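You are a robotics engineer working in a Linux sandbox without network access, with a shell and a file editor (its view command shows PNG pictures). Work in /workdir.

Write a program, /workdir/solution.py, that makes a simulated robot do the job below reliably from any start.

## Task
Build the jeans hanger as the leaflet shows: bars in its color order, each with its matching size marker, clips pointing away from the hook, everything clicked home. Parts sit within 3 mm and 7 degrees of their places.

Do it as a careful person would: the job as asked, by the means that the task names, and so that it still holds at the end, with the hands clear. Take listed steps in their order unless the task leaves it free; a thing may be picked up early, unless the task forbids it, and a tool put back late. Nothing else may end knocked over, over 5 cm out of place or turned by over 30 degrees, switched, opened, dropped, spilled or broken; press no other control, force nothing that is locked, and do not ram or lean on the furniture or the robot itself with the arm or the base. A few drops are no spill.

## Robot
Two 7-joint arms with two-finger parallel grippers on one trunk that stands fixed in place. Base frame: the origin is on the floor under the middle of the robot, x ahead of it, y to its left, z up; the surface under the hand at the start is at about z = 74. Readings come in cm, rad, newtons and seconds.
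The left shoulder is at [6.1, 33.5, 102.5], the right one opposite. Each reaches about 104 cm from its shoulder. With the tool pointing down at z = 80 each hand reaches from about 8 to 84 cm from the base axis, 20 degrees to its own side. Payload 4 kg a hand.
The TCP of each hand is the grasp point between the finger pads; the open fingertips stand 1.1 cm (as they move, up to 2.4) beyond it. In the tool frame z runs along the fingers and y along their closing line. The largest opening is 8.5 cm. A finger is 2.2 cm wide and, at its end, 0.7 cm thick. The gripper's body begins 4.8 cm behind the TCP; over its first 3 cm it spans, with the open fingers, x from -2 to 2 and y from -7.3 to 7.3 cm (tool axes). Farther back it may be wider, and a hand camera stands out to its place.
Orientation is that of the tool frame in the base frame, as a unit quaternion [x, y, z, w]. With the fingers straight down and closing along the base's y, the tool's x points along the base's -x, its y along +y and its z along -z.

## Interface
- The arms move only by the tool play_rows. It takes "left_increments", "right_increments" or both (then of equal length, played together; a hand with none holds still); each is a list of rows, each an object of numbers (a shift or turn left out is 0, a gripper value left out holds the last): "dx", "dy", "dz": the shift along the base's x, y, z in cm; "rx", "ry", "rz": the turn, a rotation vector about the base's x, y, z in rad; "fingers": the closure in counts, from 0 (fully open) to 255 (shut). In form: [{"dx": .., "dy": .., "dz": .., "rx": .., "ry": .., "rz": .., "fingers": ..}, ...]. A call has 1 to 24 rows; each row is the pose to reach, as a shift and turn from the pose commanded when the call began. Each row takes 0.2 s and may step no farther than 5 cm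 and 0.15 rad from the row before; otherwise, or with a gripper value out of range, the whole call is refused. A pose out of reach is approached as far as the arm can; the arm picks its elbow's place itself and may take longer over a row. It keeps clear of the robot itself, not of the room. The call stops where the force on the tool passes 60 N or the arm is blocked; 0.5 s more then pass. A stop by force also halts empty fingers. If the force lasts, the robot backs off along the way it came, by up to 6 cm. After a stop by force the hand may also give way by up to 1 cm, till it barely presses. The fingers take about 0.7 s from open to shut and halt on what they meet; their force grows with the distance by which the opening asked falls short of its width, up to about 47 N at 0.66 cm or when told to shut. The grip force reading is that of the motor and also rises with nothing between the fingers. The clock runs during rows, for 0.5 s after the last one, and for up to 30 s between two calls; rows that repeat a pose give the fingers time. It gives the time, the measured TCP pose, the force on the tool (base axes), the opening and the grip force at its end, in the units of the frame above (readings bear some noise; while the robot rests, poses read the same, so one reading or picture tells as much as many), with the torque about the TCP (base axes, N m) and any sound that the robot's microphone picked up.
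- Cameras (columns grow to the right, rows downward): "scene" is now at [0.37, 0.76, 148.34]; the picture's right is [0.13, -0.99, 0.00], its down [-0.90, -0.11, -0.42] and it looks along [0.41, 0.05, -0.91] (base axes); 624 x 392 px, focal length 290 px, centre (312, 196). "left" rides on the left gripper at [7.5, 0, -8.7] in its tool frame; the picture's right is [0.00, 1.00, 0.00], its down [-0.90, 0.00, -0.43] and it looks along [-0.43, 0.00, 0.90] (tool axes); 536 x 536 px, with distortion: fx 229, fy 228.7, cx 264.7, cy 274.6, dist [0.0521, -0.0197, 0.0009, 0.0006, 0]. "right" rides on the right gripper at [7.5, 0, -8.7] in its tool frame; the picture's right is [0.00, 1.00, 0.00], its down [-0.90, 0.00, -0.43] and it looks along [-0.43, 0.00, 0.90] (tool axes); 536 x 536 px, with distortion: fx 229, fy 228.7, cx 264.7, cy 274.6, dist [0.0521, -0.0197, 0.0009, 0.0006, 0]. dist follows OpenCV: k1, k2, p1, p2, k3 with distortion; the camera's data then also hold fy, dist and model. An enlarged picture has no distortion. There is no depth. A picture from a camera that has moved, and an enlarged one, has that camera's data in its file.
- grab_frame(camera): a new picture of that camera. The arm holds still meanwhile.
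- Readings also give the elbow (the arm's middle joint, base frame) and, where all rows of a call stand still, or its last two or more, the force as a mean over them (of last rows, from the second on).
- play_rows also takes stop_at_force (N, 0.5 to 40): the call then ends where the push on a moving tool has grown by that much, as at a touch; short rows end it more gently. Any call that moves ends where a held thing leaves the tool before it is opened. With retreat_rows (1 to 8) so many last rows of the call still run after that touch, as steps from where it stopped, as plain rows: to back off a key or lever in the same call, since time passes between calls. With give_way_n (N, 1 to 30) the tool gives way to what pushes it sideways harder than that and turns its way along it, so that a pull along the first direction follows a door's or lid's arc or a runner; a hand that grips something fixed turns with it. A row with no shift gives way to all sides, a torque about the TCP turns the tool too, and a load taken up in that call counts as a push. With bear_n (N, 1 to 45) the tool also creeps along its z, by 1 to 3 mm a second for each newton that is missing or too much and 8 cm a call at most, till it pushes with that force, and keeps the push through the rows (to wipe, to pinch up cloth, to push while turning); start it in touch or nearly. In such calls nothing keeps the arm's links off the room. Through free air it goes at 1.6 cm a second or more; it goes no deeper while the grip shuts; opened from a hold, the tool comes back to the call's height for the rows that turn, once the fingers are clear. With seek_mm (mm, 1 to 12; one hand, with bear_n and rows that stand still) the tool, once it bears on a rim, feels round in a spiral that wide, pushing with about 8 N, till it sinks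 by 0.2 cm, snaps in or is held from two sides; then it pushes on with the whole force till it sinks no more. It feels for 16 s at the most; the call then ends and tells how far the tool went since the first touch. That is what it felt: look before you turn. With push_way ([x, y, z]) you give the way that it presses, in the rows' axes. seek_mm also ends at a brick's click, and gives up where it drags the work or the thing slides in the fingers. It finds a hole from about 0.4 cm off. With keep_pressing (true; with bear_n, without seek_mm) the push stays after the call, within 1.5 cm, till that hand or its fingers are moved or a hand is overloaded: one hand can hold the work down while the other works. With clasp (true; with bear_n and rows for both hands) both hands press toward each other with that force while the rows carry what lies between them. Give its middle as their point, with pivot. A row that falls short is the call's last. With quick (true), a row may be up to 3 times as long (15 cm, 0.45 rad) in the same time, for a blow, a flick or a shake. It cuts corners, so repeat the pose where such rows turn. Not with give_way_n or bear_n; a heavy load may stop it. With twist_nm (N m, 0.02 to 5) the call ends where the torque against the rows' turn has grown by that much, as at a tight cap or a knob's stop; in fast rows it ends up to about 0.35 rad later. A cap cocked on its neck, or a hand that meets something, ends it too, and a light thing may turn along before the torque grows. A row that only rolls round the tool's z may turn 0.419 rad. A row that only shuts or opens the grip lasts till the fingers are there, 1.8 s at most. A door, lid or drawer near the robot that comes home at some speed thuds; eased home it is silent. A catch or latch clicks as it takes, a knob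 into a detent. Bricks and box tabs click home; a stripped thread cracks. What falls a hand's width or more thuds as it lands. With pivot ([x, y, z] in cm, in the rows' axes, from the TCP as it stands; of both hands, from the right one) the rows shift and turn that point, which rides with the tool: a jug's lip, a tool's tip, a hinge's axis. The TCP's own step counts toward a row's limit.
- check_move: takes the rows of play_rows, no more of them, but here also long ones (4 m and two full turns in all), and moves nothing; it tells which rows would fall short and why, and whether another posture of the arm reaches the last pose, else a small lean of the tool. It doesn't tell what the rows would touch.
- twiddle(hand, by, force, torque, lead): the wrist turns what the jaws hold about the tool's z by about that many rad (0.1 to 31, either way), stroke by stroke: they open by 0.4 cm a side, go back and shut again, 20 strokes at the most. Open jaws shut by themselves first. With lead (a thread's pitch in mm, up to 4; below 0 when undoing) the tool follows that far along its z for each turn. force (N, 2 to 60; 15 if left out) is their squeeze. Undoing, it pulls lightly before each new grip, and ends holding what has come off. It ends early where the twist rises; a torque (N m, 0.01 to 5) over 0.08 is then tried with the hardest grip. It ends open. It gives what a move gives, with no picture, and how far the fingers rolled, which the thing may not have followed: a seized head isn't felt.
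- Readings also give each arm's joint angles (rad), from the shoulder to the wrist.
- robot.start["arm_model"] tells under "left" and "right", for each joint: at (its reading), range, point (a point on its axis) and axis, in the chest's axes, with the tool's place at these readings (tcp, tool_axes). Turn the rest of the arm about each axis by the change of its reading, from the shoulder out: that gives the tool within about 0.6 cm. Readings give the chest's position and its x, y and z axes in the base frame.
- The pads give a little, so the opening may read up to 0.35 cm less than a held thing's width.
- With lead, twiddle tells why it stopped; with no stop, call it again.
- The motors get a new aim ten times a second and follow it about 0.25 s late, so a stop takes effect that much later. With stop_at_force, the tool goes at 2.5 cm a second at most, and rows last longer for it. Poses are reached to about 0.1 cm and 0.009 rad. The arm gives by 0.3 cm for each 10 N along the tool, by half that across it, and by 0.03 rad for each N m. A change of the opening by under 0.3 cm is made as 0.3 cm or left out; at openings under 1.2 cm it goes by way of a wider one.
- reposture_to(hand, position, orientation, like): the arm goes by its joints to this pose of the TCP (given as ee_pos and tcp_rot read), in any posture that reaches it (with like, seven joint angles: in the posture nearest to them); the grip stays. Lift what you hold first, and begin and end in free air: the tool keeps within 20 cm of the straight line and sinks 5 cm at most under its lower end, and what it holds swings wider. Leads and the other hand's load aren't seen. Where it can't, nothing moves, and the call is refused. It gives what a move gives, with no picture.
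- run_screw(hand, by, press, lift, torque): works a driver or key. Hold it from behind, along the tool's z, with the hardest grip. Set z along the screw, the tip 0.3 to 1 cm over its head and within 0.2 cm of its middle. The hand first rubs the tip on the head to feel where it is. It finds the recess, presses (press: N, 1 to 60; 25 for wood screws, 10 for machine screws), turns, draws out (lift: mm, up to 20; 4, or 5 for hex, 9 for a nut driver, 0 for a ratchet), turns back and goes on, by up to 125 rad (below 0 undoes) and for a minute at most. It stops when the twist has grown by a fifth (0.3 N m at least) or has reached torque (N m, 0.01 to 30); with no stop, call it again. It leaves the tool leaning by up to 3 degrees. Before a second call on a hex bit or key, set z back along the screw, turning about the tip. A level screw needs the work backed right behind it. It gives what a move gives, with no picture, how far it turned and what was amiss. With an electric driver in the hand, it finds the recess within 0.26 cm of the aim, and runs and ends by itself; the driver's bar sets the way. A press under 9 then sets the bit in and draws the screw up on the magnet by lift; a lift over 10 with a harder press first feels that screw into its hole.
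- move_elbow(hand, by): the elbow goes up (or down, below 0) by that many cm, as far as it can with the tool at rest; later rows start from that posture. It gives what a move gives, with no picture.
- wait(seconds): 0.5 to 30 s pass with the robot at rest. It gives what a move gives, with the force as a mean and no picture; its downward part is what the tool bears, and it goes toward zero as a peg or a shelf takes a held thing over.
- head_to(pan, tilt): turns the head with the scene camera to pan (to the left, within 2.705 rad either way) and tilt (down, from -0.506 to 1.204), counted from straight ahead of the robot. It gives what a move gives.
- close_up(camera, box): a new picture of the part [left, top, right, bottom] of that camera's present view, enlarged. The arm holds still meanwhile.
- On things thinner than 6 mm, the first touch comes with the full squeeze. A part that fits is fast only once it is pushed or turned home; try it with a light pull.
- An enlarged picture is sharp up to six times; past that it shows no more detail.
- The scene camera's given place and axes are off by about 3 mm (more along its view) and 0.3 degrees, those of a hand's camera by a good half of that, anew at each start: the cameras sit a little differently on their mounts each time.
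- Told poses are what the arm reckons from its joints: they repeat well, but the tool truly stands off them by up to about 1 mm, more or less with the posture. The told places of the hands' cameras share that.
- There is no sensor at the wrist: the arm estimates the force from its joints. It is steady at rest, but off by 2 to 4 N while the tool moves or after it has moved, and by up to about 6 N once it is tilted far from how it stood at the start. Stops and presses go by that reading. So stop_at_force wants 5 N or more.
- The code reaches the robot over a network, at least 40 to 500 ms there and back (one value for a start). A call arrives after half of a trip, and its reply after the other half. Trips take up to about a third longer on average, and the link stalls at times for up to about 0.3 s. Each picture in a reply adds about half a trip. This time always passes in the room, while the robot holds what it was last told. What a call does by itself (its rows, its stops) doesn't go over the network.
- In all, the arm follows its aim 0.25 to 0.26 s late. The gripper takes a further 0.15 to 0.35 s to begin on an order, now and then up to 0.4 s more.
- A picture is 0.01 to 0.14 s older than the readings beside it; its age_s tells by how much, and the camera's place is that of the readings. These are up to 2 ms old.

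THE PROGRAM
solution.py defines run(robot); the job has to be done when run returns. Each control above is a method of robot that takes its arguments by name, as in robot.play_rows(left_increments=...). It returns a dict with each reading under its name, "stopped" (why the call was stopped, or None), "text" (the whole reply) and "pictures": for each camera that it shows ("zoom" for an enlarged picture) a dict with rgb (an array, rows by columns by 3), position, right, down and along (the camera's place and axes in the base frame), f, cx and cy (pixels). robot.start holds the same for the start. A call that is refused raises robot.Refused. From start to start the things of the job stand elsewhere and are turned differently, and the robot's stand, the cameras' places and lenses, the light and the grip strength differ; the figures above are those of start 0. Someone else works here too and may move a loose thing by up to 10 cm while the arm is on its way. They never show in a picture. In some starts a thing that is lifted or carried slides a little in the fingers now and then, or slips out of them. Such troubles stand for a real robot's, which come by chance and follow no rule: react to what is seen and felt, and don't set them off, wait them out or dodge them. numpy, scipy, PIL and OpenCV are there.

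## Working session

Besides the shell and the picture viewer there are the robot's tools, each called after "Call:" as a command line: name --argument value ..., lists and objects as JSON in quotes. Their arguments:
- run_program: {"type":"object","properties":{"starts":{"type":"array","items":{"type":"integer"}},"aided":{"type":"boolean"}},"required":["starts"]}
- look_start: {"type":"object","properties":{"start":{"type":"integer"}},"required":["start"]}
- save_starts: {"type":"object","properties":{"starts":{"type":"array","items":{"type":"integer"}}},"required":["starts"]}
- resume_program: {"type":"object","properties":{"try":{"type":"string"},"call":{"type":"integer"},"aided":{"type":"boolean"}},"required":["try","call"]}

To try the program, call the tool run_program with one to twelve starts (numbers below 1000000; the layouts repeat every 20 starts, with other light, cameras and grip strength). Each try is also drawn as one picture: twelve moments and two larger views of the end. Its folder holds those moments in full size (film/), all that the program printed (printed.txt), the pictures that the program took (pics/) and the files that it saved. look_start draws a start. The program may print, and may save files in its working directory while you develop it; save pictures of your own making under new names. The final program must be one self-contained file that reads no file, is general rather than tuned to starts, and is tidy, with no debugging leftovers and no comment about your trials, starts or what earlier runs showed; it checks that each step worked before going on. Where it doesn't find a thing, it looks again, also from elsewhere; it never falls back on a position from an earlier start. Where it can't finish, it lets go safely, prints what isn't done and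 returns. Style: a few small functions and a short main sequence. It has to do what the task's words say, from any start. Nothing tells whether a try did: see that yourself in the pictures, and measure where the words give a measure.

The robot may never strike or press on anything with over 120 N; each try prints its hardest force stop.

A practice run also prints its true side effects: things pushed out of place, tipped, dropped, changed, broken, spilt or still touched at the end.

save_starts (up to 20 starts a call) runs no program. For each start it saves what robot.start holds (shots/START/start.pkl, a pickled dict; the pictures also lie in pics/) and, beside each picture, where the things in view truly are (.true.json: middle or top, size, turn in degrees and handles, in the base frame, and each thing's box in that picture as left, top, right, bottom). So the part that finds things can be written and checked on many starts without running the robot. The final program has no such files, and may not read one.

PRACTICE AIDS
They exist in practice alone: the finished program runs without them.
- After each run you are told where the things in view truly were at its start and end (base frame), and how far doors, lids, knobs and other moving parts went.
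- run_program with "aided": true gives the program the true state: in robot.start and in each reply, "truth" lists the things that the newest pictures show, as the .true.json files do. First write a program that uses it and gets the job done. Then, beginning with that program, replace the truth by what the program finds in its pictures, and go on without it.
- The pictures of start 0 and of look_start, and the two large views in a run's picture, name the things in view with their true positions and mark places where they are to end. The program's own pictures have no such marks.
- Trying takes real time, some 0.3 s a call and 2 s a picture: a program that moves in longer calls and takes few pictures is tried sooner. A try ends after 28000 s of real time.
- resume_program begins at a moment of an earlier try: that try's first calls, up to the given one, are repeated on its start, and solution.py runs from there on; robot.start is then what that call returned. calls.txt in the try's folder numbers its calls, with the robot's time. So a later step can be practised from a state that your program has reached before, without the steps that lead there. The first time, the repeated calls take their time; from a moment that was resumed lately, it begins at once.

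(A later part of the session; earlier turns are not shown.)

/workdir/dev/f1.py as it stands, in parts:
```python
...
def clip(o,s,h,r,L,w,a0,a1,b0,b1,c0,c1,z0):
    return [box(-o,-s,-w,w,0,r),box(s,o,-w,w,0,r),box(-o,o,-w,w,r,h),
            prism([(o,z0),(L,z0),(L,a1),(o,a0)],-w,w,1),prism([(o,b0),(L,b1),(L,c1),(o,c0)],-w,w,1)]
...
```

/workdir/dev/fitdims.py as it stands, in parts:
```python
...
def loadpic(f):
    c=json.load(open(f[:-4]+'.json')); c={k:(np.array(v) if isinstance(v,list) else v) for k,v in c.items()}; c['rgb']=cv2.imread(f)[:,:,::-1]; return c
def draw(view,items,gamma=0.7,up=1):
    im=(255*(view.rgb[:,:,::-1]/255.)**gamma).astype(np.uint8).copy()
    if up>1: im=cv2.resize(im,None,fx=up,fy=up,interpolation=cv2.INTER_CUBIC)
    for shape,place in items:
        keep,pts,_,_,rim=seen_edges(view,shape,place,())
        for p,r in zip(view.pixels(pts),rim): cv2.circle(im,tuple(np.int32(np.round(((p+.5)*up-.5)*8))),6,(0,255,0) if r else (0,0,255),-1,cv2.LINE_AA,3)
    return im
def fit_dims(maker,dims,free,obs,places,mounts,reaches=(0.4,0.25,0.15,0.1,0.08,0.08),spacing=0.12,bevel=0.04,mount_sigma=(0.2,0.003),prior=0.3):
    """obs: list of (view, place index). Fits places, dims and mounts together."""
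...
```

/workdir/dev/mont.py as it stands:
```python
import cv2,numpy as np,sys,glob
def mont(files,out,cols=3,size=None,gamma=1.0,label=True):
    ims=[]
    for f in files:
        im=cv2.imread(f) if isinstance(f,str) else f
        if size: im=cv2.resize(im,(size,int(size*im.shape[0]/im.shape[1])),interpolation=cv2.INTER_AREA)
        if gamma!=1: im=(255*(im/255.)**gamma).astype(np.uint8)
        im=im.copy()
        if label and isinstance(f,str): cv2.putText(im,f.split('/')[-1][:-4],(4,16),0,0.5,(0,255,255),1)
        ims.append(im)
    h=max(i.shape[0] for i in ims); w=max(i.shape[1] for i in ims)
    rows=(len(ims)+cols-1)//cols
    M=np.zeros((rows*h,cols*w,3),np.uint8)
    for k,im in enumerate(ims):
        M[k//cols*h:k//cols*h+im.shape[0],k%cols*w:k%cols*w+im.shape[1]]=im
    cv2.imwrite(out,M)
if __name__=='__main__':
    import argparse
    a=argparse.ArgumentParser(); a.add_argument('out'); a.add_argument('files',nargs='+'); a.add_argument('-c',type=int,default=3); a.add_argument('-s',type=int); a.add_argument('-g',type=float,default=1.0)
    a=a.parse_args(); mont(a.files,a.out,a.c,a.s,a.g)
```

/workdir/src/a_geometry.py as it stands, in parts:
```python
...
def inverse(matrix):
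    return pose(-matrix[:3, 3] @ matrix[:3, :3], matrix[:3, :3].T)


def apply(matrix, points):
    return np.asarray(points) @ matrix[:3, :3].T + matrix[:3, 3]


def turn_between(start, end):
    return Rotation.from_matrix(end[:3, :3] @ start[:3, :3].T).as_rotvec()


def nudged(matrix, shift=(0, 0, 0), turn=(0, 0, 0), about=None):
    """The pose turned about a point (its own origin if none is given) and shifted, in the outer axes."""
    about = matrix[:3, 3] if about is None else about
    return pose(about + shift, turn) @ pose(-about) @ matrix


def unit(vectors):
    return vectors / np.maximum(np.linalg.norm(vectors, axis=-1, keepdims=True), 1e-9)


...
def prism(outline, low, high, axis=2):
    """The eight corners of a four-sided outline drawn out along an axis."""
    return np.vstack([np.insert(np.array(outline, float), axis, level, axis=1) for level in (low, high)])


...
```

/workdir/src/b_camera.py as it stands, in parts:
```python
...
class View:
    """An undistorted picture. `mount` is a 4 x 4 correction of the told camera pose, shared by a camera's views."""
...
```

View /tmp/b.png

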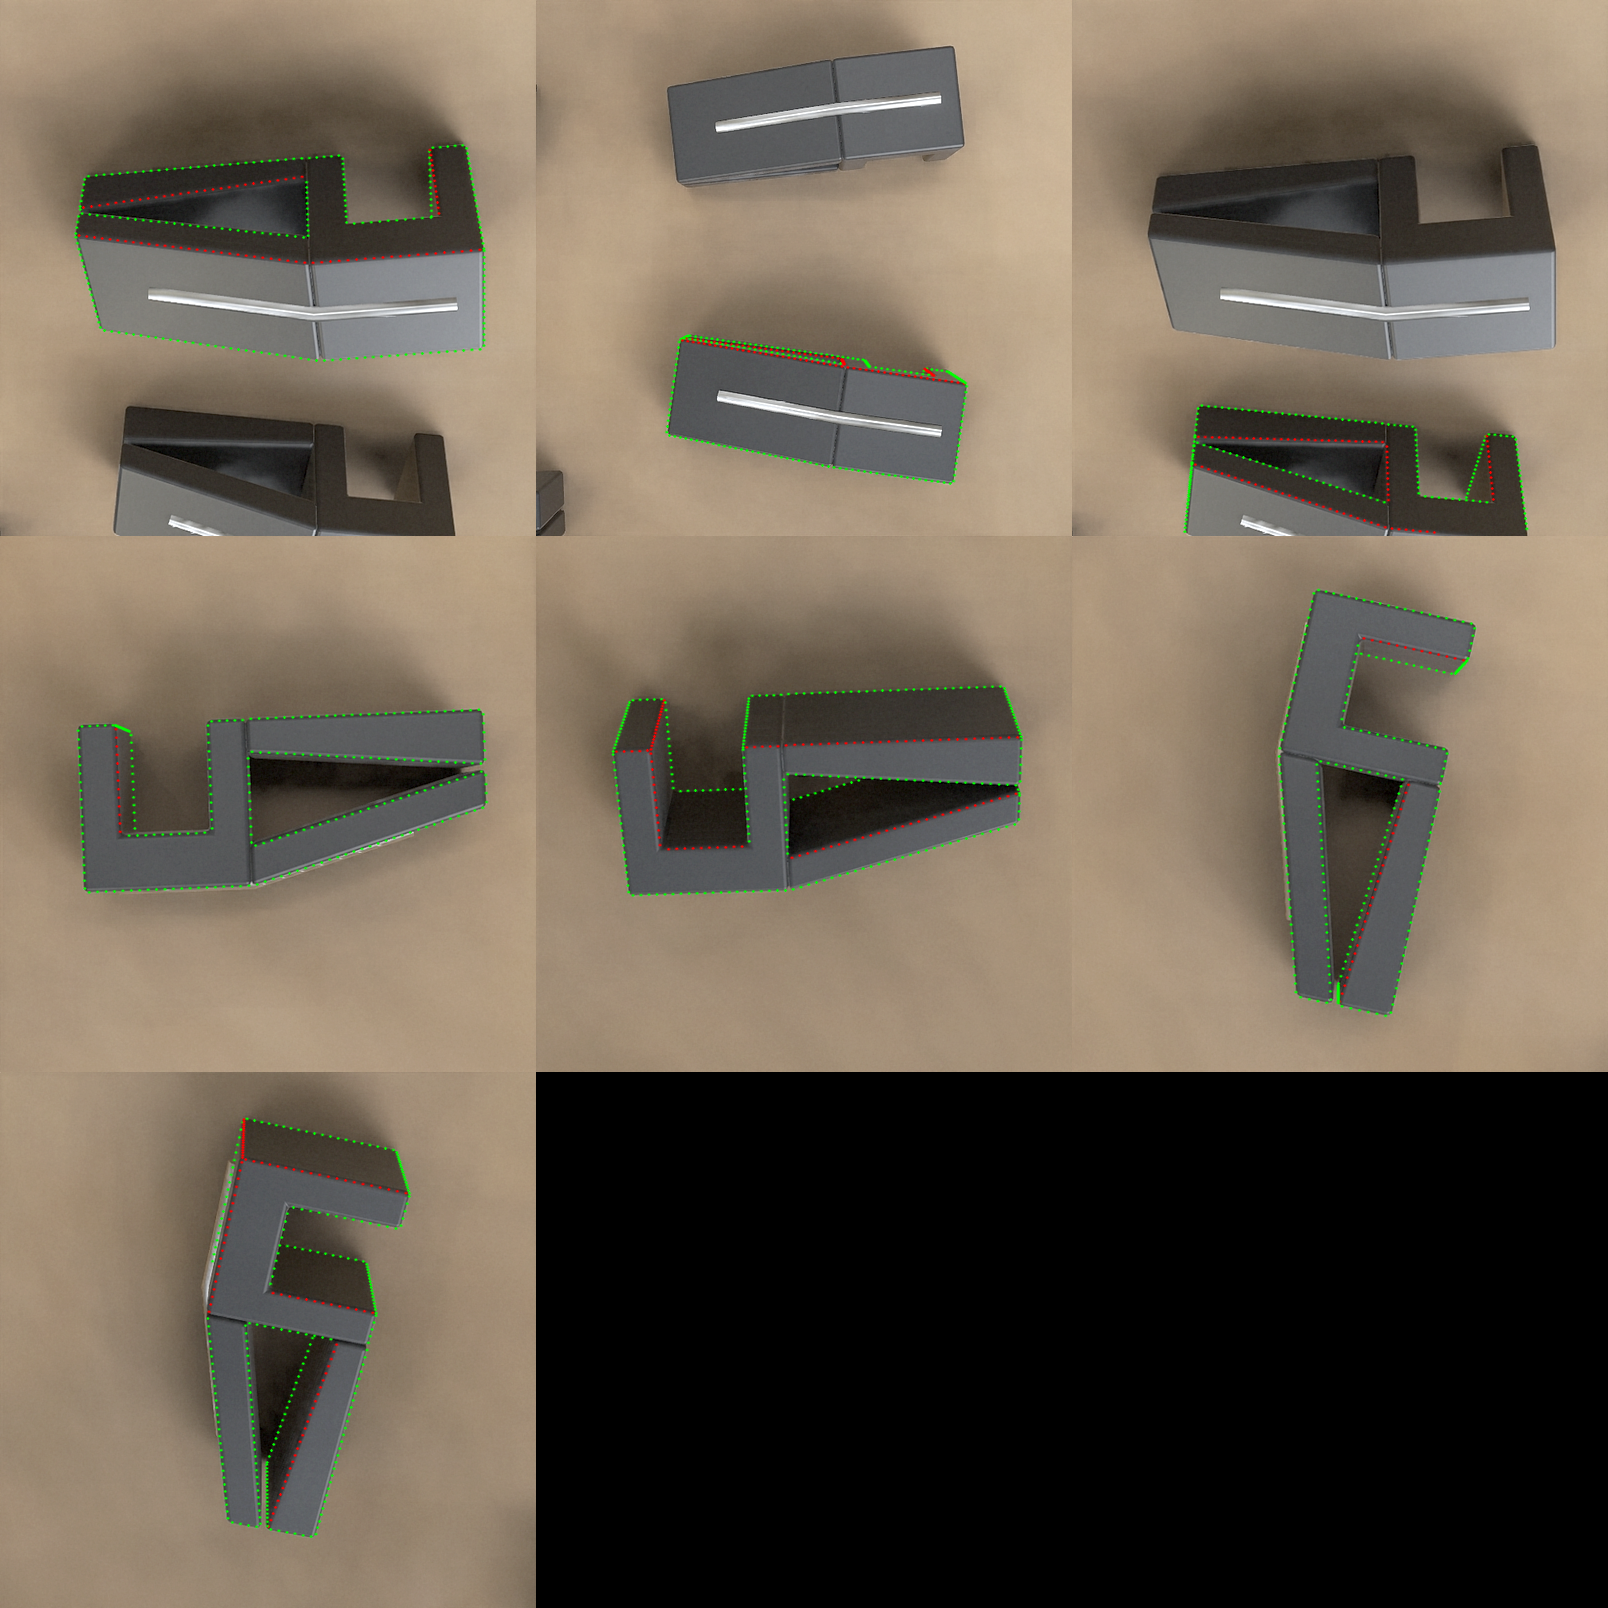

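```bash
cd /workdir; cat > dev/explib2.py <<'E'
np.set_printoptions(precision=3,suppress=True,linewidth=170)
DOWN=np.diag([-1.,1,-1])
def Rz(a): return Rotation.from_rotvec([0,0,a]).as_matrix()
def Rx(a): return Rotation.from_rotvec([a,0,0]).as_matrix()
def Ry(a): return Rotation.from_rotvec([0,a,0]).as_matrix()
CAM=pose([7.5,0,-8.7],np.column_stack([[0,1,0],unit(np.array([-0.903,0,-0.43])),unit(np.array([-0.43,0,0.903]))]))
class B:
    def __init__(s,robot):
        s.robot=robot; s.r=robot.start; s.aim={h:s.pose(h) for h in ('left','right')}
    def pose(s,h):
        return pose(s.r[h+'_ee_pos'],Rotation.from_quat(s.r[h+'_tcp_rot']).as_matrix())
    def extra(s): return [l for l in s.r['text'].split('\n') if not l.startswith(('left','right','ch','head','clock'))]
    def play(s,h,poses,fingers=None,**kw):
        a=s.aim[h]; rows=[]
        for T in poses:
            row=dict(zip(('dx','dy','dz','rx','ry','rz'),map(float,np.r_[T[:3,3]-a[:3,3],turn_between(a,T)])))
            if fingers is not None: row['fingers']=fingers
            rows.append(row)
        s.r=s.robot.play_rows(**{h+'_increments':rows},**kw)
        s.aim[h]=s.pose(h) if (s.r['stopped'] or 'bear_n' in kw or np.linalg.norm(s.pose(h)[:3,3]-poses[-1][:3,3])>1.5) else poses[-1]
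        return s.r
    def goto(s,h,T,step=4.0,fingers=None,quiet=False,**kw):
        a=s.aim[h]; d=T[:3,3]-a[:3,3]; w=turn_between(a,T)
        n=max(1,int(np.ceil(max(np.linalg.norm(d)/step,np.linalg.norm(w)/0.14))))
        P=[nudged(a,d*(i+1)/n,w*(i+1)/n) for i in range(n)]
        for i in range(0,n,24):
            s.play(h,P[i:i+24],fingers,**kw)
            if s.r['stopped']: break
        if not quiet: s.show(h,T)
        return s.r
    def show(s,h,T=None,tag=''):
        P=s.pose(h); T=s.aim[h] if T is None else T
        print(tag,s.r['clock'],h,P[:3,3],'err',P[:3,3]-T[:3,3],turn_between(T,P),'F',s.r[h+'_force'],'M',s.r[h+'_wrist_torque'],'gap',s.r[h+'_finger_gap'],s.r[h+'_grasp_force'],s.extra())
    def grip(s,h,c):
        s.play(h,[s.aim[h]],c); s.show(h,tag='grip')
    def zoom(s,h,P,half):
        v=apply(inverse(s.pose(h)@CAM),P); u=264.7+229*v[0]/v[2]; w=274.6+229*v[1]/v[2]; k=half*229/v[2]
        box=[int(np.clip(x,0,536)) for x in (u-k,w-k,u+k,w+k)]
        r=s.robot.close_up(camera=h,box=box); s.truth=r.get('truth')
        return r['pictures']['zoom']
    def view(s,h,P,R,dist):
        return s.goto(h,pose(np.array(P)-R@(CAM[:3,3]+CAM[:3,2]*dist),R))
E
cat > dev/e3.py <<'E'
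def run(robot):
    b=B(robot); h='left'
    b.goto('right',pose([35,-40,105],DOWN))
    # frame, hook, bars from several sides
    for yaw in (0,1.57,3.14):
        R=Rz(yaw)@DOWN
        b.view(h,[45.1,4.4,76],Rz(yaw)@Ry(0.2)@DOWN,32); b.zoom(h,[45.1,4.4,76],20)
        b.zoom(h,[45.1,19.5,76],5.5)
        for P in ([31.3,8,76],[31.3,-7.5,76],[58.9,8,76],[58.9,-7.5,76]): b.zoom(h,P,7)
        b.view(h,[45.1,19.5,76],R,18); b.zoom(h,[45.1,19.5,76],4)
        b.view(h,[34.5,26.1,76],R,20); b.zoom(h,[34.5,26.1,76],6)
        b.view(h,[45.1,37,76],Rz(yaw)@Ry(0.2)@DOWN,27); b.zoom(h,[45.1,37,76],16)
        for x in (34.5,45.1,55.7): b.zoom(h,[x,37,76],5)
        r=b.robot.wait(seconds=1); b.r=r; b.show(h,tag='waited')
    T=pose([44,6,80],Rz(3.14)@DOWN); b.goto(h,T)
    for c in (0,80,180,255):
        b.grip(h,c); b.zoom(h,apply(T,[0,0,1]),5.5 if c<100 else 3)
    b.r=b.robot.wait(seconds=1); b.show(h,tag='waited')
    for ax in range(2):
        for k in range(24):
            T=nudged(T,0.015*np.eye(3)[ax]*(1 if k<16 else -1)); b.play(h,[T]); P=b.pose(h)
            print('lat',T[:3,3],P[:3,3]-[44,6,80],P[:3,3]-T[:3,3],b.r[h+'_joint angles'])
E
cat src/a_geometry.py src/b_camera.py dev/explib2.py dev/e3.py > solution.py
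```

```text
(no output)
```

Call:
run_program --starts '[0]'

```text
start 0: the program ran to its end; ended at 104 s after 110 calls; force stops 0; side effects: none; picture: runs/006_start0/film.png
truly, at the start (base frame, cm): hanger frame middle [45.1, 4.4, 75.4], turned -90.0 degrees; hanger hook middle [34.5, 26.1, 75.7], turned -90.0 degrees; pink hanger bar middle [45.1, 39.5, 75.3], turned -90.0 degrees; teal hanger bar middle [45.1, 48.5, 75.3], turned -90.0 degrees; yellow hanger bar middle [45.1, 35.0, 75.3], turned -90.0 degrees; purple hanger bar middle [45.1, 44.0, 75.3], turned -90.0 degrees; hanger clip middle [38.8, -21.4, 75.8], turned -84.0 degrees; hanger clip middle [44.7, -21.4, 75.8], turned -98.0 degrees; hanger clip middle [53.0, -18.0, 75.6], turned -13.0 degrees; hanger clip middle [63.7, -24.9, 75.3], turned 38.0 degrees; hanger clip middle [38.4, -30.4, 75.8], turned -98.0 degrees; hanger clip middle [47.6, -29.7, 75.6], turned 92.0 degrees; hanger clip middle [51.1, -37.6, 75.0], turned 153.0 degrees; hanger clip middle [59.9, -31.7, 75.6], turned 3.0 degrees; pink size marker middle [30.2, -17.4, 75.7], turned -37.0 degrees; teal size marker middle [34.4, -37.6, 75.0], turned -18.0 degrees
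truly, at the end (base frame, cm): hanger frame middle [45.1, 4.4, 75.4], turned -90.0 degrees; hanger hook middle [34.5, 26.1, 75.7], turned -90.0 degrees; pink hanger bar middle [45.1, 39.5, 75.3], turned -90.0 degrees; teal hanger bar middle [45.1, 48.5, 75.3], turned -90.0 degrees; yellow hanger bar middle [45.1, 35.0, 75.3], turned -90.0 degrees; purple hanger bar middle [45.1, 44.0, 75.3], turned -90.0 degrees; hanger clip middle [38.8, -21.4, 75.8], turned -84.0 degrees; hanger clip middle [44.7, -21.4, 75.8], turned -98.0 degrees; hanger clip middle [53.0, -18.0, 75.6], turned -13.0 degrees; hanger clip middle [63.7, -24.9, 75.3], turned 38.0 degrees; hanger clip middle [38.4, -30.4, 75.8], turned -98.0 degrees; hanger clip middle [47.6, -29.7, 75.6], turned 92.0 degrees; hanger clip middle [51.1, -37.6, 75.0], turned 153.0 degrees; hanger clip middle [59.9, -31.7, 75.6], turned 3.0 degrees; pink size marker middle [30.2, -17.4, 75.7], turned -37.0 degrees; teal size marker middle [34.4, -37.6, 75.0], turned -18.0 degrees
47]
lat [44.12  6.06 80.  ] [ 0.15  0.04 -0.01] [ 0.03 -0.02 -0.01] [0.969, 0.735, 0.555, 1.775, -0.527, 0.785, -0.148]
lat [44.12   6.075 80.   ] [ 0.15  0.04 -0.02] [ 0.03  -0.035 -0.02 ] [0.969, 0.735, 0.555, 1.775, -0.529, 0.785, -0.148]
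lat [44.12  6.09 80.  ] [ 0.15  0.04 -0.02] [ 0.03 -0.05 -0.02] [0.969, 0.735, 0.555, 1.775, -0.527, 0.785, -0.148]
lat [44.12   6.105 80.   ] [ 0.15  0.04 -0.02] [ 0.03  -0.065 -0.02 ] [0.969, 0.735, 0.555, 1.775, -0.527, 0.785, -0.148]
lat [44.12  6.12 80.  ] [ 0.15  0.04 -0.02] [ 0.03 -0.08 -0.02] [0.969, 0.735, 0.555, 1.775, -0.529, 0.785, -0.148]
lat [44.12   6.135 80.   ] [ 0.15  0.04 -0.02] [ 0.03  -0.095 -0.02 ] [0.969, 0.735, 0.555, 1.775, -0.527, 0.785, -0.148]
lat [44.12  6.15 80.  ] [ 0.15  0.04 -0.02] [ 0.03 -0.11 -0.02] [0.969, 0.735, 0.555, 1.775, -0.527, 0.785, -0.148]
lat [44.12   6.165 80.   ] [ 0.15  0.04 -0.02] [ 0.03  -0.125 -0.02 ] [0.969, 0.735, 0.555, 1.775, -0.527, 0.785, -0.148]
lat [44.12  6.18 80.  ] [ 0.15  0.04 -0.02] [ 0.03 -0.14 -0.02] [0.969, 0.735, 0.555, 1.775, -0.529, 0.785, -0.148]
lat [44.12   6.195 80.   ] [ 0.17  0.17 -0.03] [ 0.05  -0.025 -0.03 ] [0.967, 0.735, 0.555, 1.778, -0.527, 0.784, -0.145]
lat [44.12  6.21 80.  ] [ 0.17  0.15 -0.01] [ 0.05 -0.06 -0.01] [0.967, 0.735, 0.555, 1.778, -0.527, 0.784, -0.145]
lat [44.12   6.225 80.   ] [ 0.17  0.15 -0.02] [ 0.05  -0.075 -0.02 ] [0.967, 0.735, 0.555, 1.778, -0.527, 0.784, -0.145]
lat [44.12  6.24 80.  ] [ 0.17  0.15 -0.02] [ 0.05 -0.09 -0.02] [0.967, 0.735, 0.555, 1.778, -0.527, 0.784, -0.145]
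lat [44.12   6.225 80.   ] [ 0.17  0.15 -0.02] [ 0.05  -0.075 -0.02 ] [0.967, 0.735, 0.555, 1.778, -0.527, 0.784, -0.145]
lat [44.12  6.21 80.  ] [ 0.17  0.15 -0.02] [ 0.05 -0.06 -0.02] [0.967, 0.735, 0.555, 1.778, -0.527, 0.784, -0.145]
lat [44.12   6.195 80.   ] [ 0.17  0.15 -0.02] [ 0.05  -0.045 -0.02 ] [0.967, 0.735, 0.555, 1.778, -0.527, 0.784, -0.145]
lat [44.12  6.18 80.  ] [ 0.17  0.15 -0.02] [ 0.05 -0.03 -0.02] [0.967, 0.735, 0.555, 1.778, -0.527, 0.784, -0.145]
lat [44.12   6.165 80.   ] [ 0.17  0.15 -0.02] [ 0.05  -0.015 -0.02 ] [0.967, 0.735, 0.555, 1.778, -0.527, 0.784, -0.145]
lat [44.12  6.15 80.  ] [ 0.17  0.04 -0.02] [ 0.05 -0.11 -0.02] [0.969, 0.735, 0.555, 1.775, -0.527, 0.785, -0.148]
lat [44.12   6.135 80.   ] [ 0.17  0.05 -0.02] [ 0.05  -0.085 -0.02 ] [0.969, 0.735, 0.555, 1.775, -0.527, 0.785, -0.148]
lat [44.12  6.12 80.  ] [ 0.17  0.05 -0.02] [ 0.05 -0.07 -0.02] [0.969, 0.735, 0.555, 1.775, -0.527, 0.785, -0.148]
```

```bash
cd /workdir; cut -c1-220 runs/006_start0/printed.txt; ls runs/006_start0/pics/*zoom.png | xargs -n1 basename | tr '\n' ' '
```

```text
 1.7 right [ 34.92 -40.02 105.01] err [-0.08 -0.02  0.01] [ 0.002 -0.006  0.002] F [1.2, -0.1, 1.4] M [-0.1, 0.15, 0.02] gap 8.53 0.1 []
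 3.3 left [42.96  4.41 96.99] err [-0.018  0.01  -0.042] [ 0.004 -0.002  0.004] F [0.6, -0.9, 1.2] M [0.03, 0.07, -0.1] gap 8.53 0.2 []
 7.7 left [44.81 19.5  83.51] err [-0.051  0.    -0.041] [ 0.004  0.004 -0.002] F [-0.3, 1.6, 0.5] M [-0.26, -0.03, -0.1] gap 8.53 0.0 []
 9.7 left [33.37 26.12 85.34] err [-0.031  0.02  -0.017] [ 0.002  0.    -0.002] F [1.7, -0.5, 1.1] M [0.03, 0.3, 0.01] gap 8.53 0.0 []
 11.8 left [44.15 36.99 92.2 ] err [-0.038 -0.01   0.019] [ 0.    -0.002  0.   ] F [1.5, -1.1, 0.2] M [0.04, 0.28, -0.22] gap 8.53 0.1 []
waited 15.1 left [44.15 37.   92.15] err [-0.038  0.    -0.031] [ 0.002 -0.002 -0.   ] F [0.7, -0.8, 0.5] M [-0.04, 0.14, -0.2] gap 8.53 0.1 []
 18.2 left [45.07  2.26 96.96] err [-0.028 -0.018 -0.072] [0.004 0.003 0.002] F [-0.3, 0.2, 0.7] M [0.09, 0.05, -0.05] gap 8.53 0.1 []
 22.6 left [45.04 19.24 83.53] err [-0.06  -0.021 -0.021] [ 0.     0.003 -0.002] F [1.1, 0.5, -0.3] M [-0.09, 0.18, -0.15] gap 8.53 0.0 []
 24.6 left [34.44 25.   85.4 ] err [-0.059 -0.001  0.043] [-0.    -0.003 -0.005] F [1.8, 0.5, 1.2] M [-0.15, 0.28, -0.08] gap 8.53 0.1 []
 26.7 left [45.12 36.13 92.2 ] err [0.021 0.042 0.019] [-0.004 -0.003 -0.003] F [-0.2, 0.1, 0.1] M [-0.03, 0.01, 0.0] gap 8.53 0.1 []
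waited 30.1 left [45.09 36.1  92.16] err [-0.009  0.012 -0.021] [-0.003 -0.002 -0.003] F [-0.5, 0.3, -0.5] M [-0.08, -0.04, -0.03] gap 8.53 0.0 []
 33.2 left [47.21  4.33 97.02] err [-0.012 -0.067 -0.012] [ 0.004 -0.    -0.002] F [0.7, 1.7, 1.0] M [-0.27, 0.3, -0.11] gap 8.53 0.1 []
 37.5 left [45.29 19.51 83.46] err [-0.049  0.01  -0.091] [-0.002  0.002  0.004] F [0.2, -0.3, 1.9] M [0.08, 0.02, -0.04] gap 8.53 0.2 []
 39.4 left [35.52 26.11 85.36] err [-0.079  0.012  0.003] [-0.002  0.     0.004] F [2.6, -0.8, 1.8] M [0.05, 0.4, -0.01] gap 8.53 0.1 []
 41.5 left [46.01 37.01 92.2 ] err [-0.002  0.011  0.019] [-0.002  0.002 -0.003] F [-1.1, -0.4, 0.4] M [0.0, -0.09, -0.13] gap 8.53 0.0 []
waited 44.8 left [46.01 37.   92.21] err [-0.002  0.001  0.029] [ 0.     0.002 -0.002] F [2.0, -0.2, 0.1] M [-0.08, 0.36, -0.13] gap 8.53 0.2 []
 48.1 left [44.05  6.05 80.05] err [0.05 0.05 0.05] [-0.    -0.006  0.004] F [0.7, 1.1, -0.7] M [-0.21, 0.16, -0.1] gap 8.53 0.2 []
grip 49.9 left [43.94  6.02 80.04] err [-0.06  0.02  0.04] [-0.    -0.006  0.004] F [0.0, 0.8, -1.1] M [-0.12, 0.06, -0.07] gap 8.53 0.1 []
grip 51.8 left [43.96  6.03 80.04] err [-0.04  0.03  0.04] [-0.002  0.004  0.004] F [1.4, -1.0, 0.3] M [0.18, 0.28, -0.07] gap 5.83 0.0 []
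grip 53.8 left [43.96  6.02 80.05] err [-0.04  0.02  0.05] [-0.002  0.004  0.004] F [1.4, -1.1, 0.0] M [0.2, 0.27, -0.07] gap 2.51 0.1 []
grip 55.9 left [43.96  6.02 80.05] err [-0.04  0.02  0.05] [-0.002  0.004  0.004] F [1.5, -1.0, 0.0] M [0.19, 0.28, -0.06] gap 0.0 33.8 []
waited 58.1 left [43.96  6.02 80.05] err [-0.04  0.02  0.05] [-0.002  0.004  0.004] F [1.4, -1.0, 0.1] M [0.19, 0.27, -0.06] gap 0.0 33.9 []
lat [44.015  6.    80.   ] [-0.04  0.02  0.05] [-0.055  0.02   0.05 ] [0.974, 0.733, 0.557, 1.78, -0.529, 0.784, -0.148]
lat [44.03  6.   80.  ] [-0.04  0.02  0.05] [-0.07  0.02  0.05] [0.974, 0.733, 0.557, 1.78, -0.529, 0.784, -0.148]
lat [44.045  6.    80.   ] [ 0.04 -0.03 -0.03] [-0.005 -0.03  -0.03 ] [0.972, 0.735, 0.557, 1.777, -0.529, 0.784, -0.15]
lat [44.06  6.   80.  ] [ 0.04 -0.03 -0.02] [-0.02 -0.03 -0.02] [0.972, 0.735, 0.557, 1.778, -0.529, 0.784, -0.15]
lat [44.075  6.    80.   ] [ 0.14  0.   -0.03] [ 0.065  0.    -0.03 ] [0.97, 0.737, 0.557, 1.775, -0.529, 0.787, -0.148]
lat [44.09  6.   80.  ] [ 0.13  0.   -0.04] [ 0.04  0.   -0.04] [0.97, 0.737, 0.557, 1.775, -0.529, 0.785, -0.148]
lat [44.105  6.    80.   ] [ 0.13  0.   -0.04] [ 0.025  0.    -0.04 ] [0.97, 0.737, 0.557, 1.775, -0.529, 0.785, -0.148]
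lat [44.12  6.   80.  ] [ 0.13  0.   -0.04] [ 0.01  0.   -0.04] [0.97, 0.737, 0.557, 1.775, -0.529, 0.785, -0.148]
lat [44.135  6.    80.   ] [ 0.13  0.   -0.04] [-0.005  0.    -0.04 ] [0.97, 0.737, 0.557, 1.775, -0.529, 0.785, -0.148]
lat [44.15  6.   80.  ] [ 0.27 -0.03 -0.04] [ 0.12 -0.03 -0.04] [0.969, 0.738, 0.557, 1.772, -0.529, 0.787, -0.148]
lat [44.165  6.    80.   ] [ 0.26 -0.03 -0.05] [ 0.095 -0.03  -0.05 ] [0.969, 0.738, 0.557, 1.773, -0.529, 0.787, -0.148]
lat [44.18  6.   80.  ] [ 0.26 -0.03 -0.05] [ 0.08 -0.03 -0.05] [0.969, 0.737, 0.557, 1.773, -0.529, 0.787, -0.148]
lat [44.195  6.    80.   ] [ 0.26 -0.03 -0.05] [ 0.065 -0.03  -0.05 ] [0.969, 0.738, 0.557, 1.773, -0.529, 0.787, -0.148]
lat [44.21  6.   80.  ] [ 0.26 -0.03 -0.05] [ 0.05 -0.03 -0.05] [0.969, 0.738, 0.557, 1.773, -0.529, 0.787, -0.148]
lat [44.225  6.    80.   ] [ 0.26 -0.03 -0.05] [ 0.035 -0.03  -0.05 ] [0.969, 0.738, 0.557, 1.773, -0.529, 0.787, -0.148]
lat [44.24  6.   80.  ] [ 0.3  -0.04 -0.03] [ 0.06 -0.04 -0.03] [0.969, 0.738, 0.557, 1.772, -0.529, 0.789, -0.148]
lat [44.225  6.    80.   ] [ 0.3  -0.05 -0.02] [ 0.075 -0.05  -0.02 ] [0.969, 0.738, 0.557, 1.772, -0.529, 0.789, -0.148]
lat [44.21  6.   80.  ] [ 0.3  -0.04 -0.03] [ 0.09 -0.04 -0.03] [0.969, 0.738, 0.557, 1.772, -0.529, 0.789, -0.148]
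lat [44.195  6.    80.   ] [ 0.3  -0.04 -0.03] [ 0.105 -0.04  -0.03 ] [0.969, 0.738, 0.557, 1.772, -0.529, 0.789, -0.148]
lat [44.18  6.   80.  ] [ 0.3  -0.04 -0.03] [ 0.12 -0.04 -0.03] [0.969, 0.738, 0.557, 1.772, -0.529, 0.789, -0.148]
lat [44.165  6.    80.   ] [ 0.3  -0.04 -0.03] [ 0.135 -0.04  -0.03 ] [0.969, 0.738, 0.557, 1.772, -0.529, 0.789, -0.148]
lat [44.15  6.   80.  ] [ 0.17 -0.05 -0.02] [ 0.02 -0.05 -0.02] [0.97, 0.737, 0.555, 1.773, -0.529, 0.787, -0.15]
lat [44.135  6.    80.   ] [ 0.18 -0.05 -0.02] [ 0.045 -0.05  -0.02 ] [0.97, 0.737, 0.555, 1.773, -0.529, 0.787, -0.15]
lat [44.12  6.   80.  ] [ 0.18 -0.05 -0.02] [ 0.06 -0.05 -0.02] [0.97, 0.737, 0.555, 1.773, -0.529, 0.787, -0.15]
lat [44.12   6.015 80.   ] [ 0.18 -0.05 -0.02] [ 0.06  -0.065 -0.02 ] [0.97, 0.737, 0.555, 1.773, -0.529, 0.787, -0.15]
lat [44.12  6.03 80.  ] [ 0.18 -0.05 -0.02] [ 0.06 -0.08 -0.02] [0.97, 0.737, 0.555, 1.773, -0.529, 0.787, -0.15]
lat [44.12   6.045 80.   ] [ 0.14  0.06 -0.04] [ 0.02   0.015 -0.04 ] [0.969, 0.737, 0.555, 1.777, -0.527, 0.785, -0.147]
lat [44.12  6.06 80.  ] [ 0.15  0.04 -0.01] [ 0.03 -0.02 -0.01] [0.969, 0.735, 0.555, 1.775, -0.527, 0.785, -0.148]
lat [44.12   6.075 80.   ] [ 0.15  0.04 -0.02] [ 0.03  -0.035 -0.02 ] [0.969, 0.735, 0.555, 1.775, -0.529, 0.785, -0.148]
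lat [44.12  6.09 80.  ] [ 0.15  0.04 -0.02] [ 0.03 -0.05 -0.02] [0.969, 0.735, 0.555, 1.775, -0.527, 0.785, -0.148]
lat [44.12   6.105 80.   ] [ 0.15  0.04 -0.02] [ 0.03  -0.065 -0.02 ] [0.969, 0.735, 0.555, 1.775, -0.527, 0.785, -0.148]
lat [44.12  6.12 80.  ] [ 0.15  0.04 -0.02] [ 0.03 -0.08 -0.02] [0.969, 0.735, 0.555, 1.775, -0.529, 0.785, -0.148]
lat [44.12   6.135 80.   ] [ 0.15  0.04 -0.02] [ 0.03  -0.095 -0.02 ] [0.969, 0.735, 0.555, 1.775, -0.527, 0.785, -0.148]
lat [44.12  6.15 80.  ] [ 0.15  0.04 -0.02] [ 0.03 -0.11 -0.02] [0.969, 0.735, 0.555, 1.775, -0.527, 0.785, -0.148]
lat [44.12   6.165 80.   ] [ 0.15  0.04 -0.02] [ 0.03  -0.125 -0.02 ] [0.969, 0.735, 0.555, 1.775, -0.527, 0.785, -0.148]
lat [44.12  6.18 80.  ] [ 0.15  0.04 -0.02] [ 0.03 -0.14 -0.02] [0.969, 0.735, 0.555, 1.775, -0.529, 0.785, -0.148]
lat [44.12   6.195 80.   ] [ 0.17  0.17 -0.03] [ 0.05  -0.025 -0.03 ] [0.967, 0.735, 0.555, 1.778, -0.527, 0.784, -0.145]
lat [44.12  6.21 80.  ] [ 0.17  0.15 -0.01] [ 0.05 -0.06 -0.01] [0.967, 0.735, 0.555, 1.778, -0.527, 0.784, -0.145]
lat [44.12   6.225 80.   ] [ 0.17  0.15 -0.02] [ 0.05  -0.075 -0.02 ] [0.967, 0.735, 0.555, 1.778, -0.527, 0.784, -0.145]
lat [44.12  6.24 80.  ] [ 0.17  0.15 -0.02] [ 0.05 -0.09 -0.02] [0.967, 0.735, 0.555, 1.778, -0.527, 0.784, -0.145]
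lat [44.12   6.225 80.   ] [ 0.17  0.15 -0.02] [ 0.05  -0.075 -0.02 ] [0.967, 0.735, 0.555, 1.778, -0.527, 0.784, -0.145]
lat [44.12  6.21 80.  ] [ 0.17  0.15 -0.02] [ 0.05 -0.06 -0.02] [0.967, 0.735, 0.555, 1.778, -0.527, 0.784, -0.145]
lat [44.12   6.195 80.   ] [ 0.17  0.15 -0.02] [ 0.05  -0.045 -0.02 ] [0.967, 0.735, 0.555, 1.778, -0.527, 0.784, -0.145]
lat [44.12  6.18 80.  ] [ 0.17  0.15 -0.02] [ 0.05 -0.03 -0.02] [0.967, 0.735, 0.555, 1.778, -0.527, 0.784, -0.145]
lat [44.12   6.165 80.   ] [ 0.17  0.15 -0.02] [ 0.05  -0.015 -0.02 ] [0.967, 0.735, 0.555, 1.778, -0.527, 0.784, -0.145]
lat [44.12  6.15 80.  ] [ 0.17  0.04 -0.02] [ 0.05 -0.11 -0.02] [0.969, 0.735, 0.555, 1.775, -0.527, 0.785, -0.148]
lat [44.12   6.135 80.   ] [ 0.17  0.05 -0.02] [ 0.05  -0.085 -0.02 ] [0.969, 0.735, 0.555, 1.775, -0.527, 0.785, -0.148]
lat [44.12  6.12 80.  ] [ 0.17  0.05 -0.02] [ 0.05 -0.07 -0.02] [0.969, 0.735, 0.555, 1.775, -0.527, 0.785, -0.148]
003_zoom.png 004_zoom.png 005_zoom.png 006_zoom.png 007_zoom.png 009_zoom.png 011_zoom.png 013_zoom.png 016_zoom.png 017_zoom.png 018_zoom.png 019_zoom.png 023_zoom.png 024_zoom.png 025_zoom.png 026_zoom.png 027_zoom.png 028_zoom.png 030_zoom.png 033_zoom.png 035_zoom.png 036_zoom.png 037_zoom.png 038_zoom.png 042_zoom.png 043_zoom.png 044_zoom.png 045_zoom.png 046_zoom.png 047_zoom.png 050_zoom.png 052_zoom.png 055_zoom.png 056_zoom.png 057_zoom.png 058_zoom.png 063_zoom.png 065_zoom.png 068_zoom.png 070_zoom.png 
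```

```bash
cd /workdir/dev; cat > f2.py <<'E'
exec(open('/workdir/dev/fitdims.py').read())
from mont import mont
d='/workdir/runs/006_start0/pics/'
F=sorted(glob.glob(d+'*zoom.png')); M=np.eye(4)
V=[View(loadpic(f),M) for f in F]
def frame(x0,x1,sw,hx0,hx1,hy,hz,gw,gz,h,yi,yo,py,pz,p0,pitch,pw,xe,ax,ay,bx,cx,dx,dy):
    B=[box(x0,x1,-sw,sw,0,hz),box(hx1,x1,-hy,hy,hz,h),box(x0,hx0,-gw,gw,hz,gz)]
    for s in (1,-1):
        f=lambda b: b*[1,s,1]
        B+=[f(box(x0,x1,hy,sw,hz,h)),f(box(x0,hx0,gw,hy,hz,h))]
        B+=[f(prism([(ax,sw),(bx,sw),(cx,yi),(dx,yi)],0,h)),f(prism([(dx,yi),(cx,yi),(cx,yo),(ay,yo)],0,h))]
        B+=[f(box(cx,xe,py,yo,0,h)),f(box(cx,xe,yi,py,0,pz))]
        e=[cx]+[p0+pitch*i+k*pw for i in range(4) for k in (-1,1)]+[xe]
        B+=[f(box(e[2*i],e[2*i+1],yi,py,pz,h)) for i in range(5)]
    return B
fd=dict(x0=-17.35,x1=-13.1,sw=2.2,hx0=-16.5,hx1=-14.0,hy=1.15,hz=0.4,gw=0.38,gz=0.9,h=1.6,yi=12.8,yo=14.7,py=14.05,pz=0.4,p0=-7.2,pitch=7.6,pw=0.65,xe=17.35,ax=-14.9,ay=-9.9,bx=-13.1,cx=-8.8,dx=-10.6,dy=0)
def hook(a,b,h):
    return [box(-a,a,-b,b,0,h)]
def bar(w,h,L,c0,c1,c2,t,cw,ch):
    return [box(-w,w,-L,L,0,h)]+[box(-cw,cw,s*c-t,s*c+t,0,ch) for c in (c0,c1,c2) for s in (1,-1)]
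bd=dict(w=0.6,h=1.2,L=14,c0=1.2,c1=7.2,c2=9.6,t=0.12,cw=0.77,ch=1.37)
R=lambda a:Rotation.from_euler('z',a,degrees=True).as_matrix()
fo=[(V[12*k+i],0) for k in range(3) for i in range(7)]
pl=[pose([45.1,4.4,74.6],R(-90))]
fd,sh=fit_dims(frame,fd,[],fo,pl,[M],reaches=(0.5,0.4,0.3),spacing=0.2)
fd,sh=fit_dims(frame,fd,[k for k in fd if k not in('x0','dy')],fo,pl,[M],reaches=(0.4,0.3,0.25,0.2,0.15,0.1,0.1),spacing=0.2)
mont([draw(V[i],[(sh,pl[0])],1) for i in (0,1,2,4,6,18)],'/tmp/a.png',3)
M0=M.copy()
pl=[pose([34.7,22.05,74.6],R(-90))]
ho=[(V[12*k+7],0) for k in range(3)]
hd,shh=fit_dims(hook,dict(a=1.2,b=1.1,h=2.2),['a','b','h'],ho,pl,[M],mount_sigma=(0.2,0.003))
M[:]=M0
plb=[pose([45.1,y,74.6],R(-90)) for y in (35,39.5)]
bo=[(V[12*k+i],j) for k in range(3) for i in (8,9,10,11) for j in (0,1)]
bd,shb=fit_dims(bar,bd,list(bd),bo,plb,[M],reaches=(0.3,0.2,0.15,0.1,0.08,0.08))
mont([draw(V[i],[(shh,pl[0])],1) for i in (7,19,31)]+[draw(V[i],[(shb,p) for p in plb],1) for i in (10,21,22)],'/tmp/b.png',3)
d='/workdir/runs/004_start0/pics/'; M=np.eye(4)
W={i:View(loadpic(d+f'{i:03d}_zoom.png'),M) for i in (36,39,41,43)}
def marker(o,s,h,r,w): return [box(-o,-s,-w,w,0,r),box(s,o,-w,w,0,r),box(-o,o,-w,w,r,h)]
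def P(c,yaw,roll): return pose(c,Rotation.from_euler('xyz',[roll,0,yaw],degrees=True).as_matrix())@pose([0,0,-1.1])
pl=[P([34.4,-37.5,75.1],-18,90),P([30.2,-17.3,75.8],-37,0)]
mo=[(W[36],0),(W[39],0),(W[41],1),(W[43],1)]
md=dict(o=1.15,s=0.65,h=2.2,r=1.6,w=1.0)
md,shm=fit_dims(marker,md,[],mo,pl,[M])
md,shm=fit_dims(marker,md,list(md),mo,pl,[M],reaches=(0.1,0.08,0.06))
mont([draw(v,[(shm,pl[k])],1) for v,k in mo],'/tmp/c.png',2)
E
time python3 f2.py
```

```text
{'x0': -17.35, 'x1': -13.1, 'sw': 2.2, 'hx0': -16.5, 'hx1': -14.0, 'hy': 1.15, 'hz': 0.4, 'gw': 0.38, 'gz': 0.9, 'h': 1.6, 'yi': 12.8, 'yo': 14.7, 'py': 14.05, 'pz': 0.4, 'p0': -7.2, 'pitch': 7.6, 'pw': 0.65, 'xe': 17.35, 'ax': -14.9, 'ay': -9.9, 'bx': -13.1, 'cx': -8.8, 'dx': -10.6, 'dy': 0.0}
res mm [0.411 0.28  0.229 0.205 0.192 0.123 0.206 0.254 0.183 0.313 0.152 0.134 0.147 0.179 0.457 0.348 0.233 0.368 0.164 0.125 0.25 ]
mount [-0.024 -0.209  0.465] [0.    0.001 0.   ]
place [45.065  4.447 74.611] [ -0.038   0.007 -89.923]
{'x0': -17.35, 'x1': -13.154, 'sw': 2.189, 'hx0': -16.503, 'hx1': -14.008, 'hy': 1.145, 'hz': 0.4, 'gw': 0.368, 'gz': 0.741, 'h': 1.543, 'yi': 12.779, 'yo': 14.678, 'py': 14.019, 'pz': 0.029, 'p0': -7.165, 'pitch': 7.494, 'pw': 0.645, 'xe': 17.316, 'ax': -14.951, 'ay': -10.134, 'bx': -13.157, 'cx': -9.157, 'dx': -10.887, 'dy': 0.0}
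res mm [0.246 0.12  0.057 0.079 0.09  0.084 0.101 0.14  0.249 0.081 0.073 0.171 0.034 0.126 0.197 0.077 0.093 0.035 0.072 0.112 0.063]
mount [-0.02  -0.18   0.428] [0.    0.    0.001]
place [45.06   4.382 74.738] [  0.008  -0.028 -89.942]
{'a': 1.209, 'b': 1.097, 'h': 2.08}
res mm [0.039 0.129 0.059]
mount [-0.014 -0.021 -0.009] [0.001 0.    0.   ]
place [34.538 22.006 75.166] [ -0.212  -0.285 -89.76 ]
{'w': 0.607, 'h': 0.956, 'L': 13.941, 'c0': 1.212, 'c1': 7.226, 'c2': 9.602, 't': 0.103, 'cw': 0.752, 'ch': 1.207}
res mm [0.154 0.266 0.186 0.08  0.208 0.165 0.145 0.089 0.097 0.168 0.071 0.11  0.059 0.06  0.057 0.123 0.13  0.216 0.117 0.069 0.154 0.066 0.11  0.068]
mount [-0.031 -0.064 -0.01 ] [0.    0.001 0.   ]
place [45.047 35.071 75.366] [ -0.149  -0.61  -89.908]
place [45.042 39.563 75.381] [ -0.165   0.924 -89.882]
{'o': 1.15, 's': 0.65, 'h': 2.2, 'r': 1.6, 'w': 1.0}
res mm [0.104 0.068 0.083 0.09 ]
mount [ 0.002  0.178 -0.023] [-0.001 -0.    -0.   ]
place [ 34.928 -36.42   75.025] [ 90.155   0.094 -17.875]
place [ 30.363 -17.274  74.699] [ -0.622  -0.653 -37.233]
{'o': 1.15, 's': 0.663, 'h': 2.211, 'r': 1.587, 'w': 0.994}
res mm [0.07  0.059 0.092 0.08 ]
mount [-0.     0.152 -0.036] [-0.001 -0.    -0.   ]
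place [ 34.895 -36.417  75.024] [ 90.31    0.501 -17.772]
place [ 30.327 -17.281  74.692] [ -0.816  -0.616 -37.168]
real	0m3.088s
user	0m4.496s
sys	0m0.286s
```

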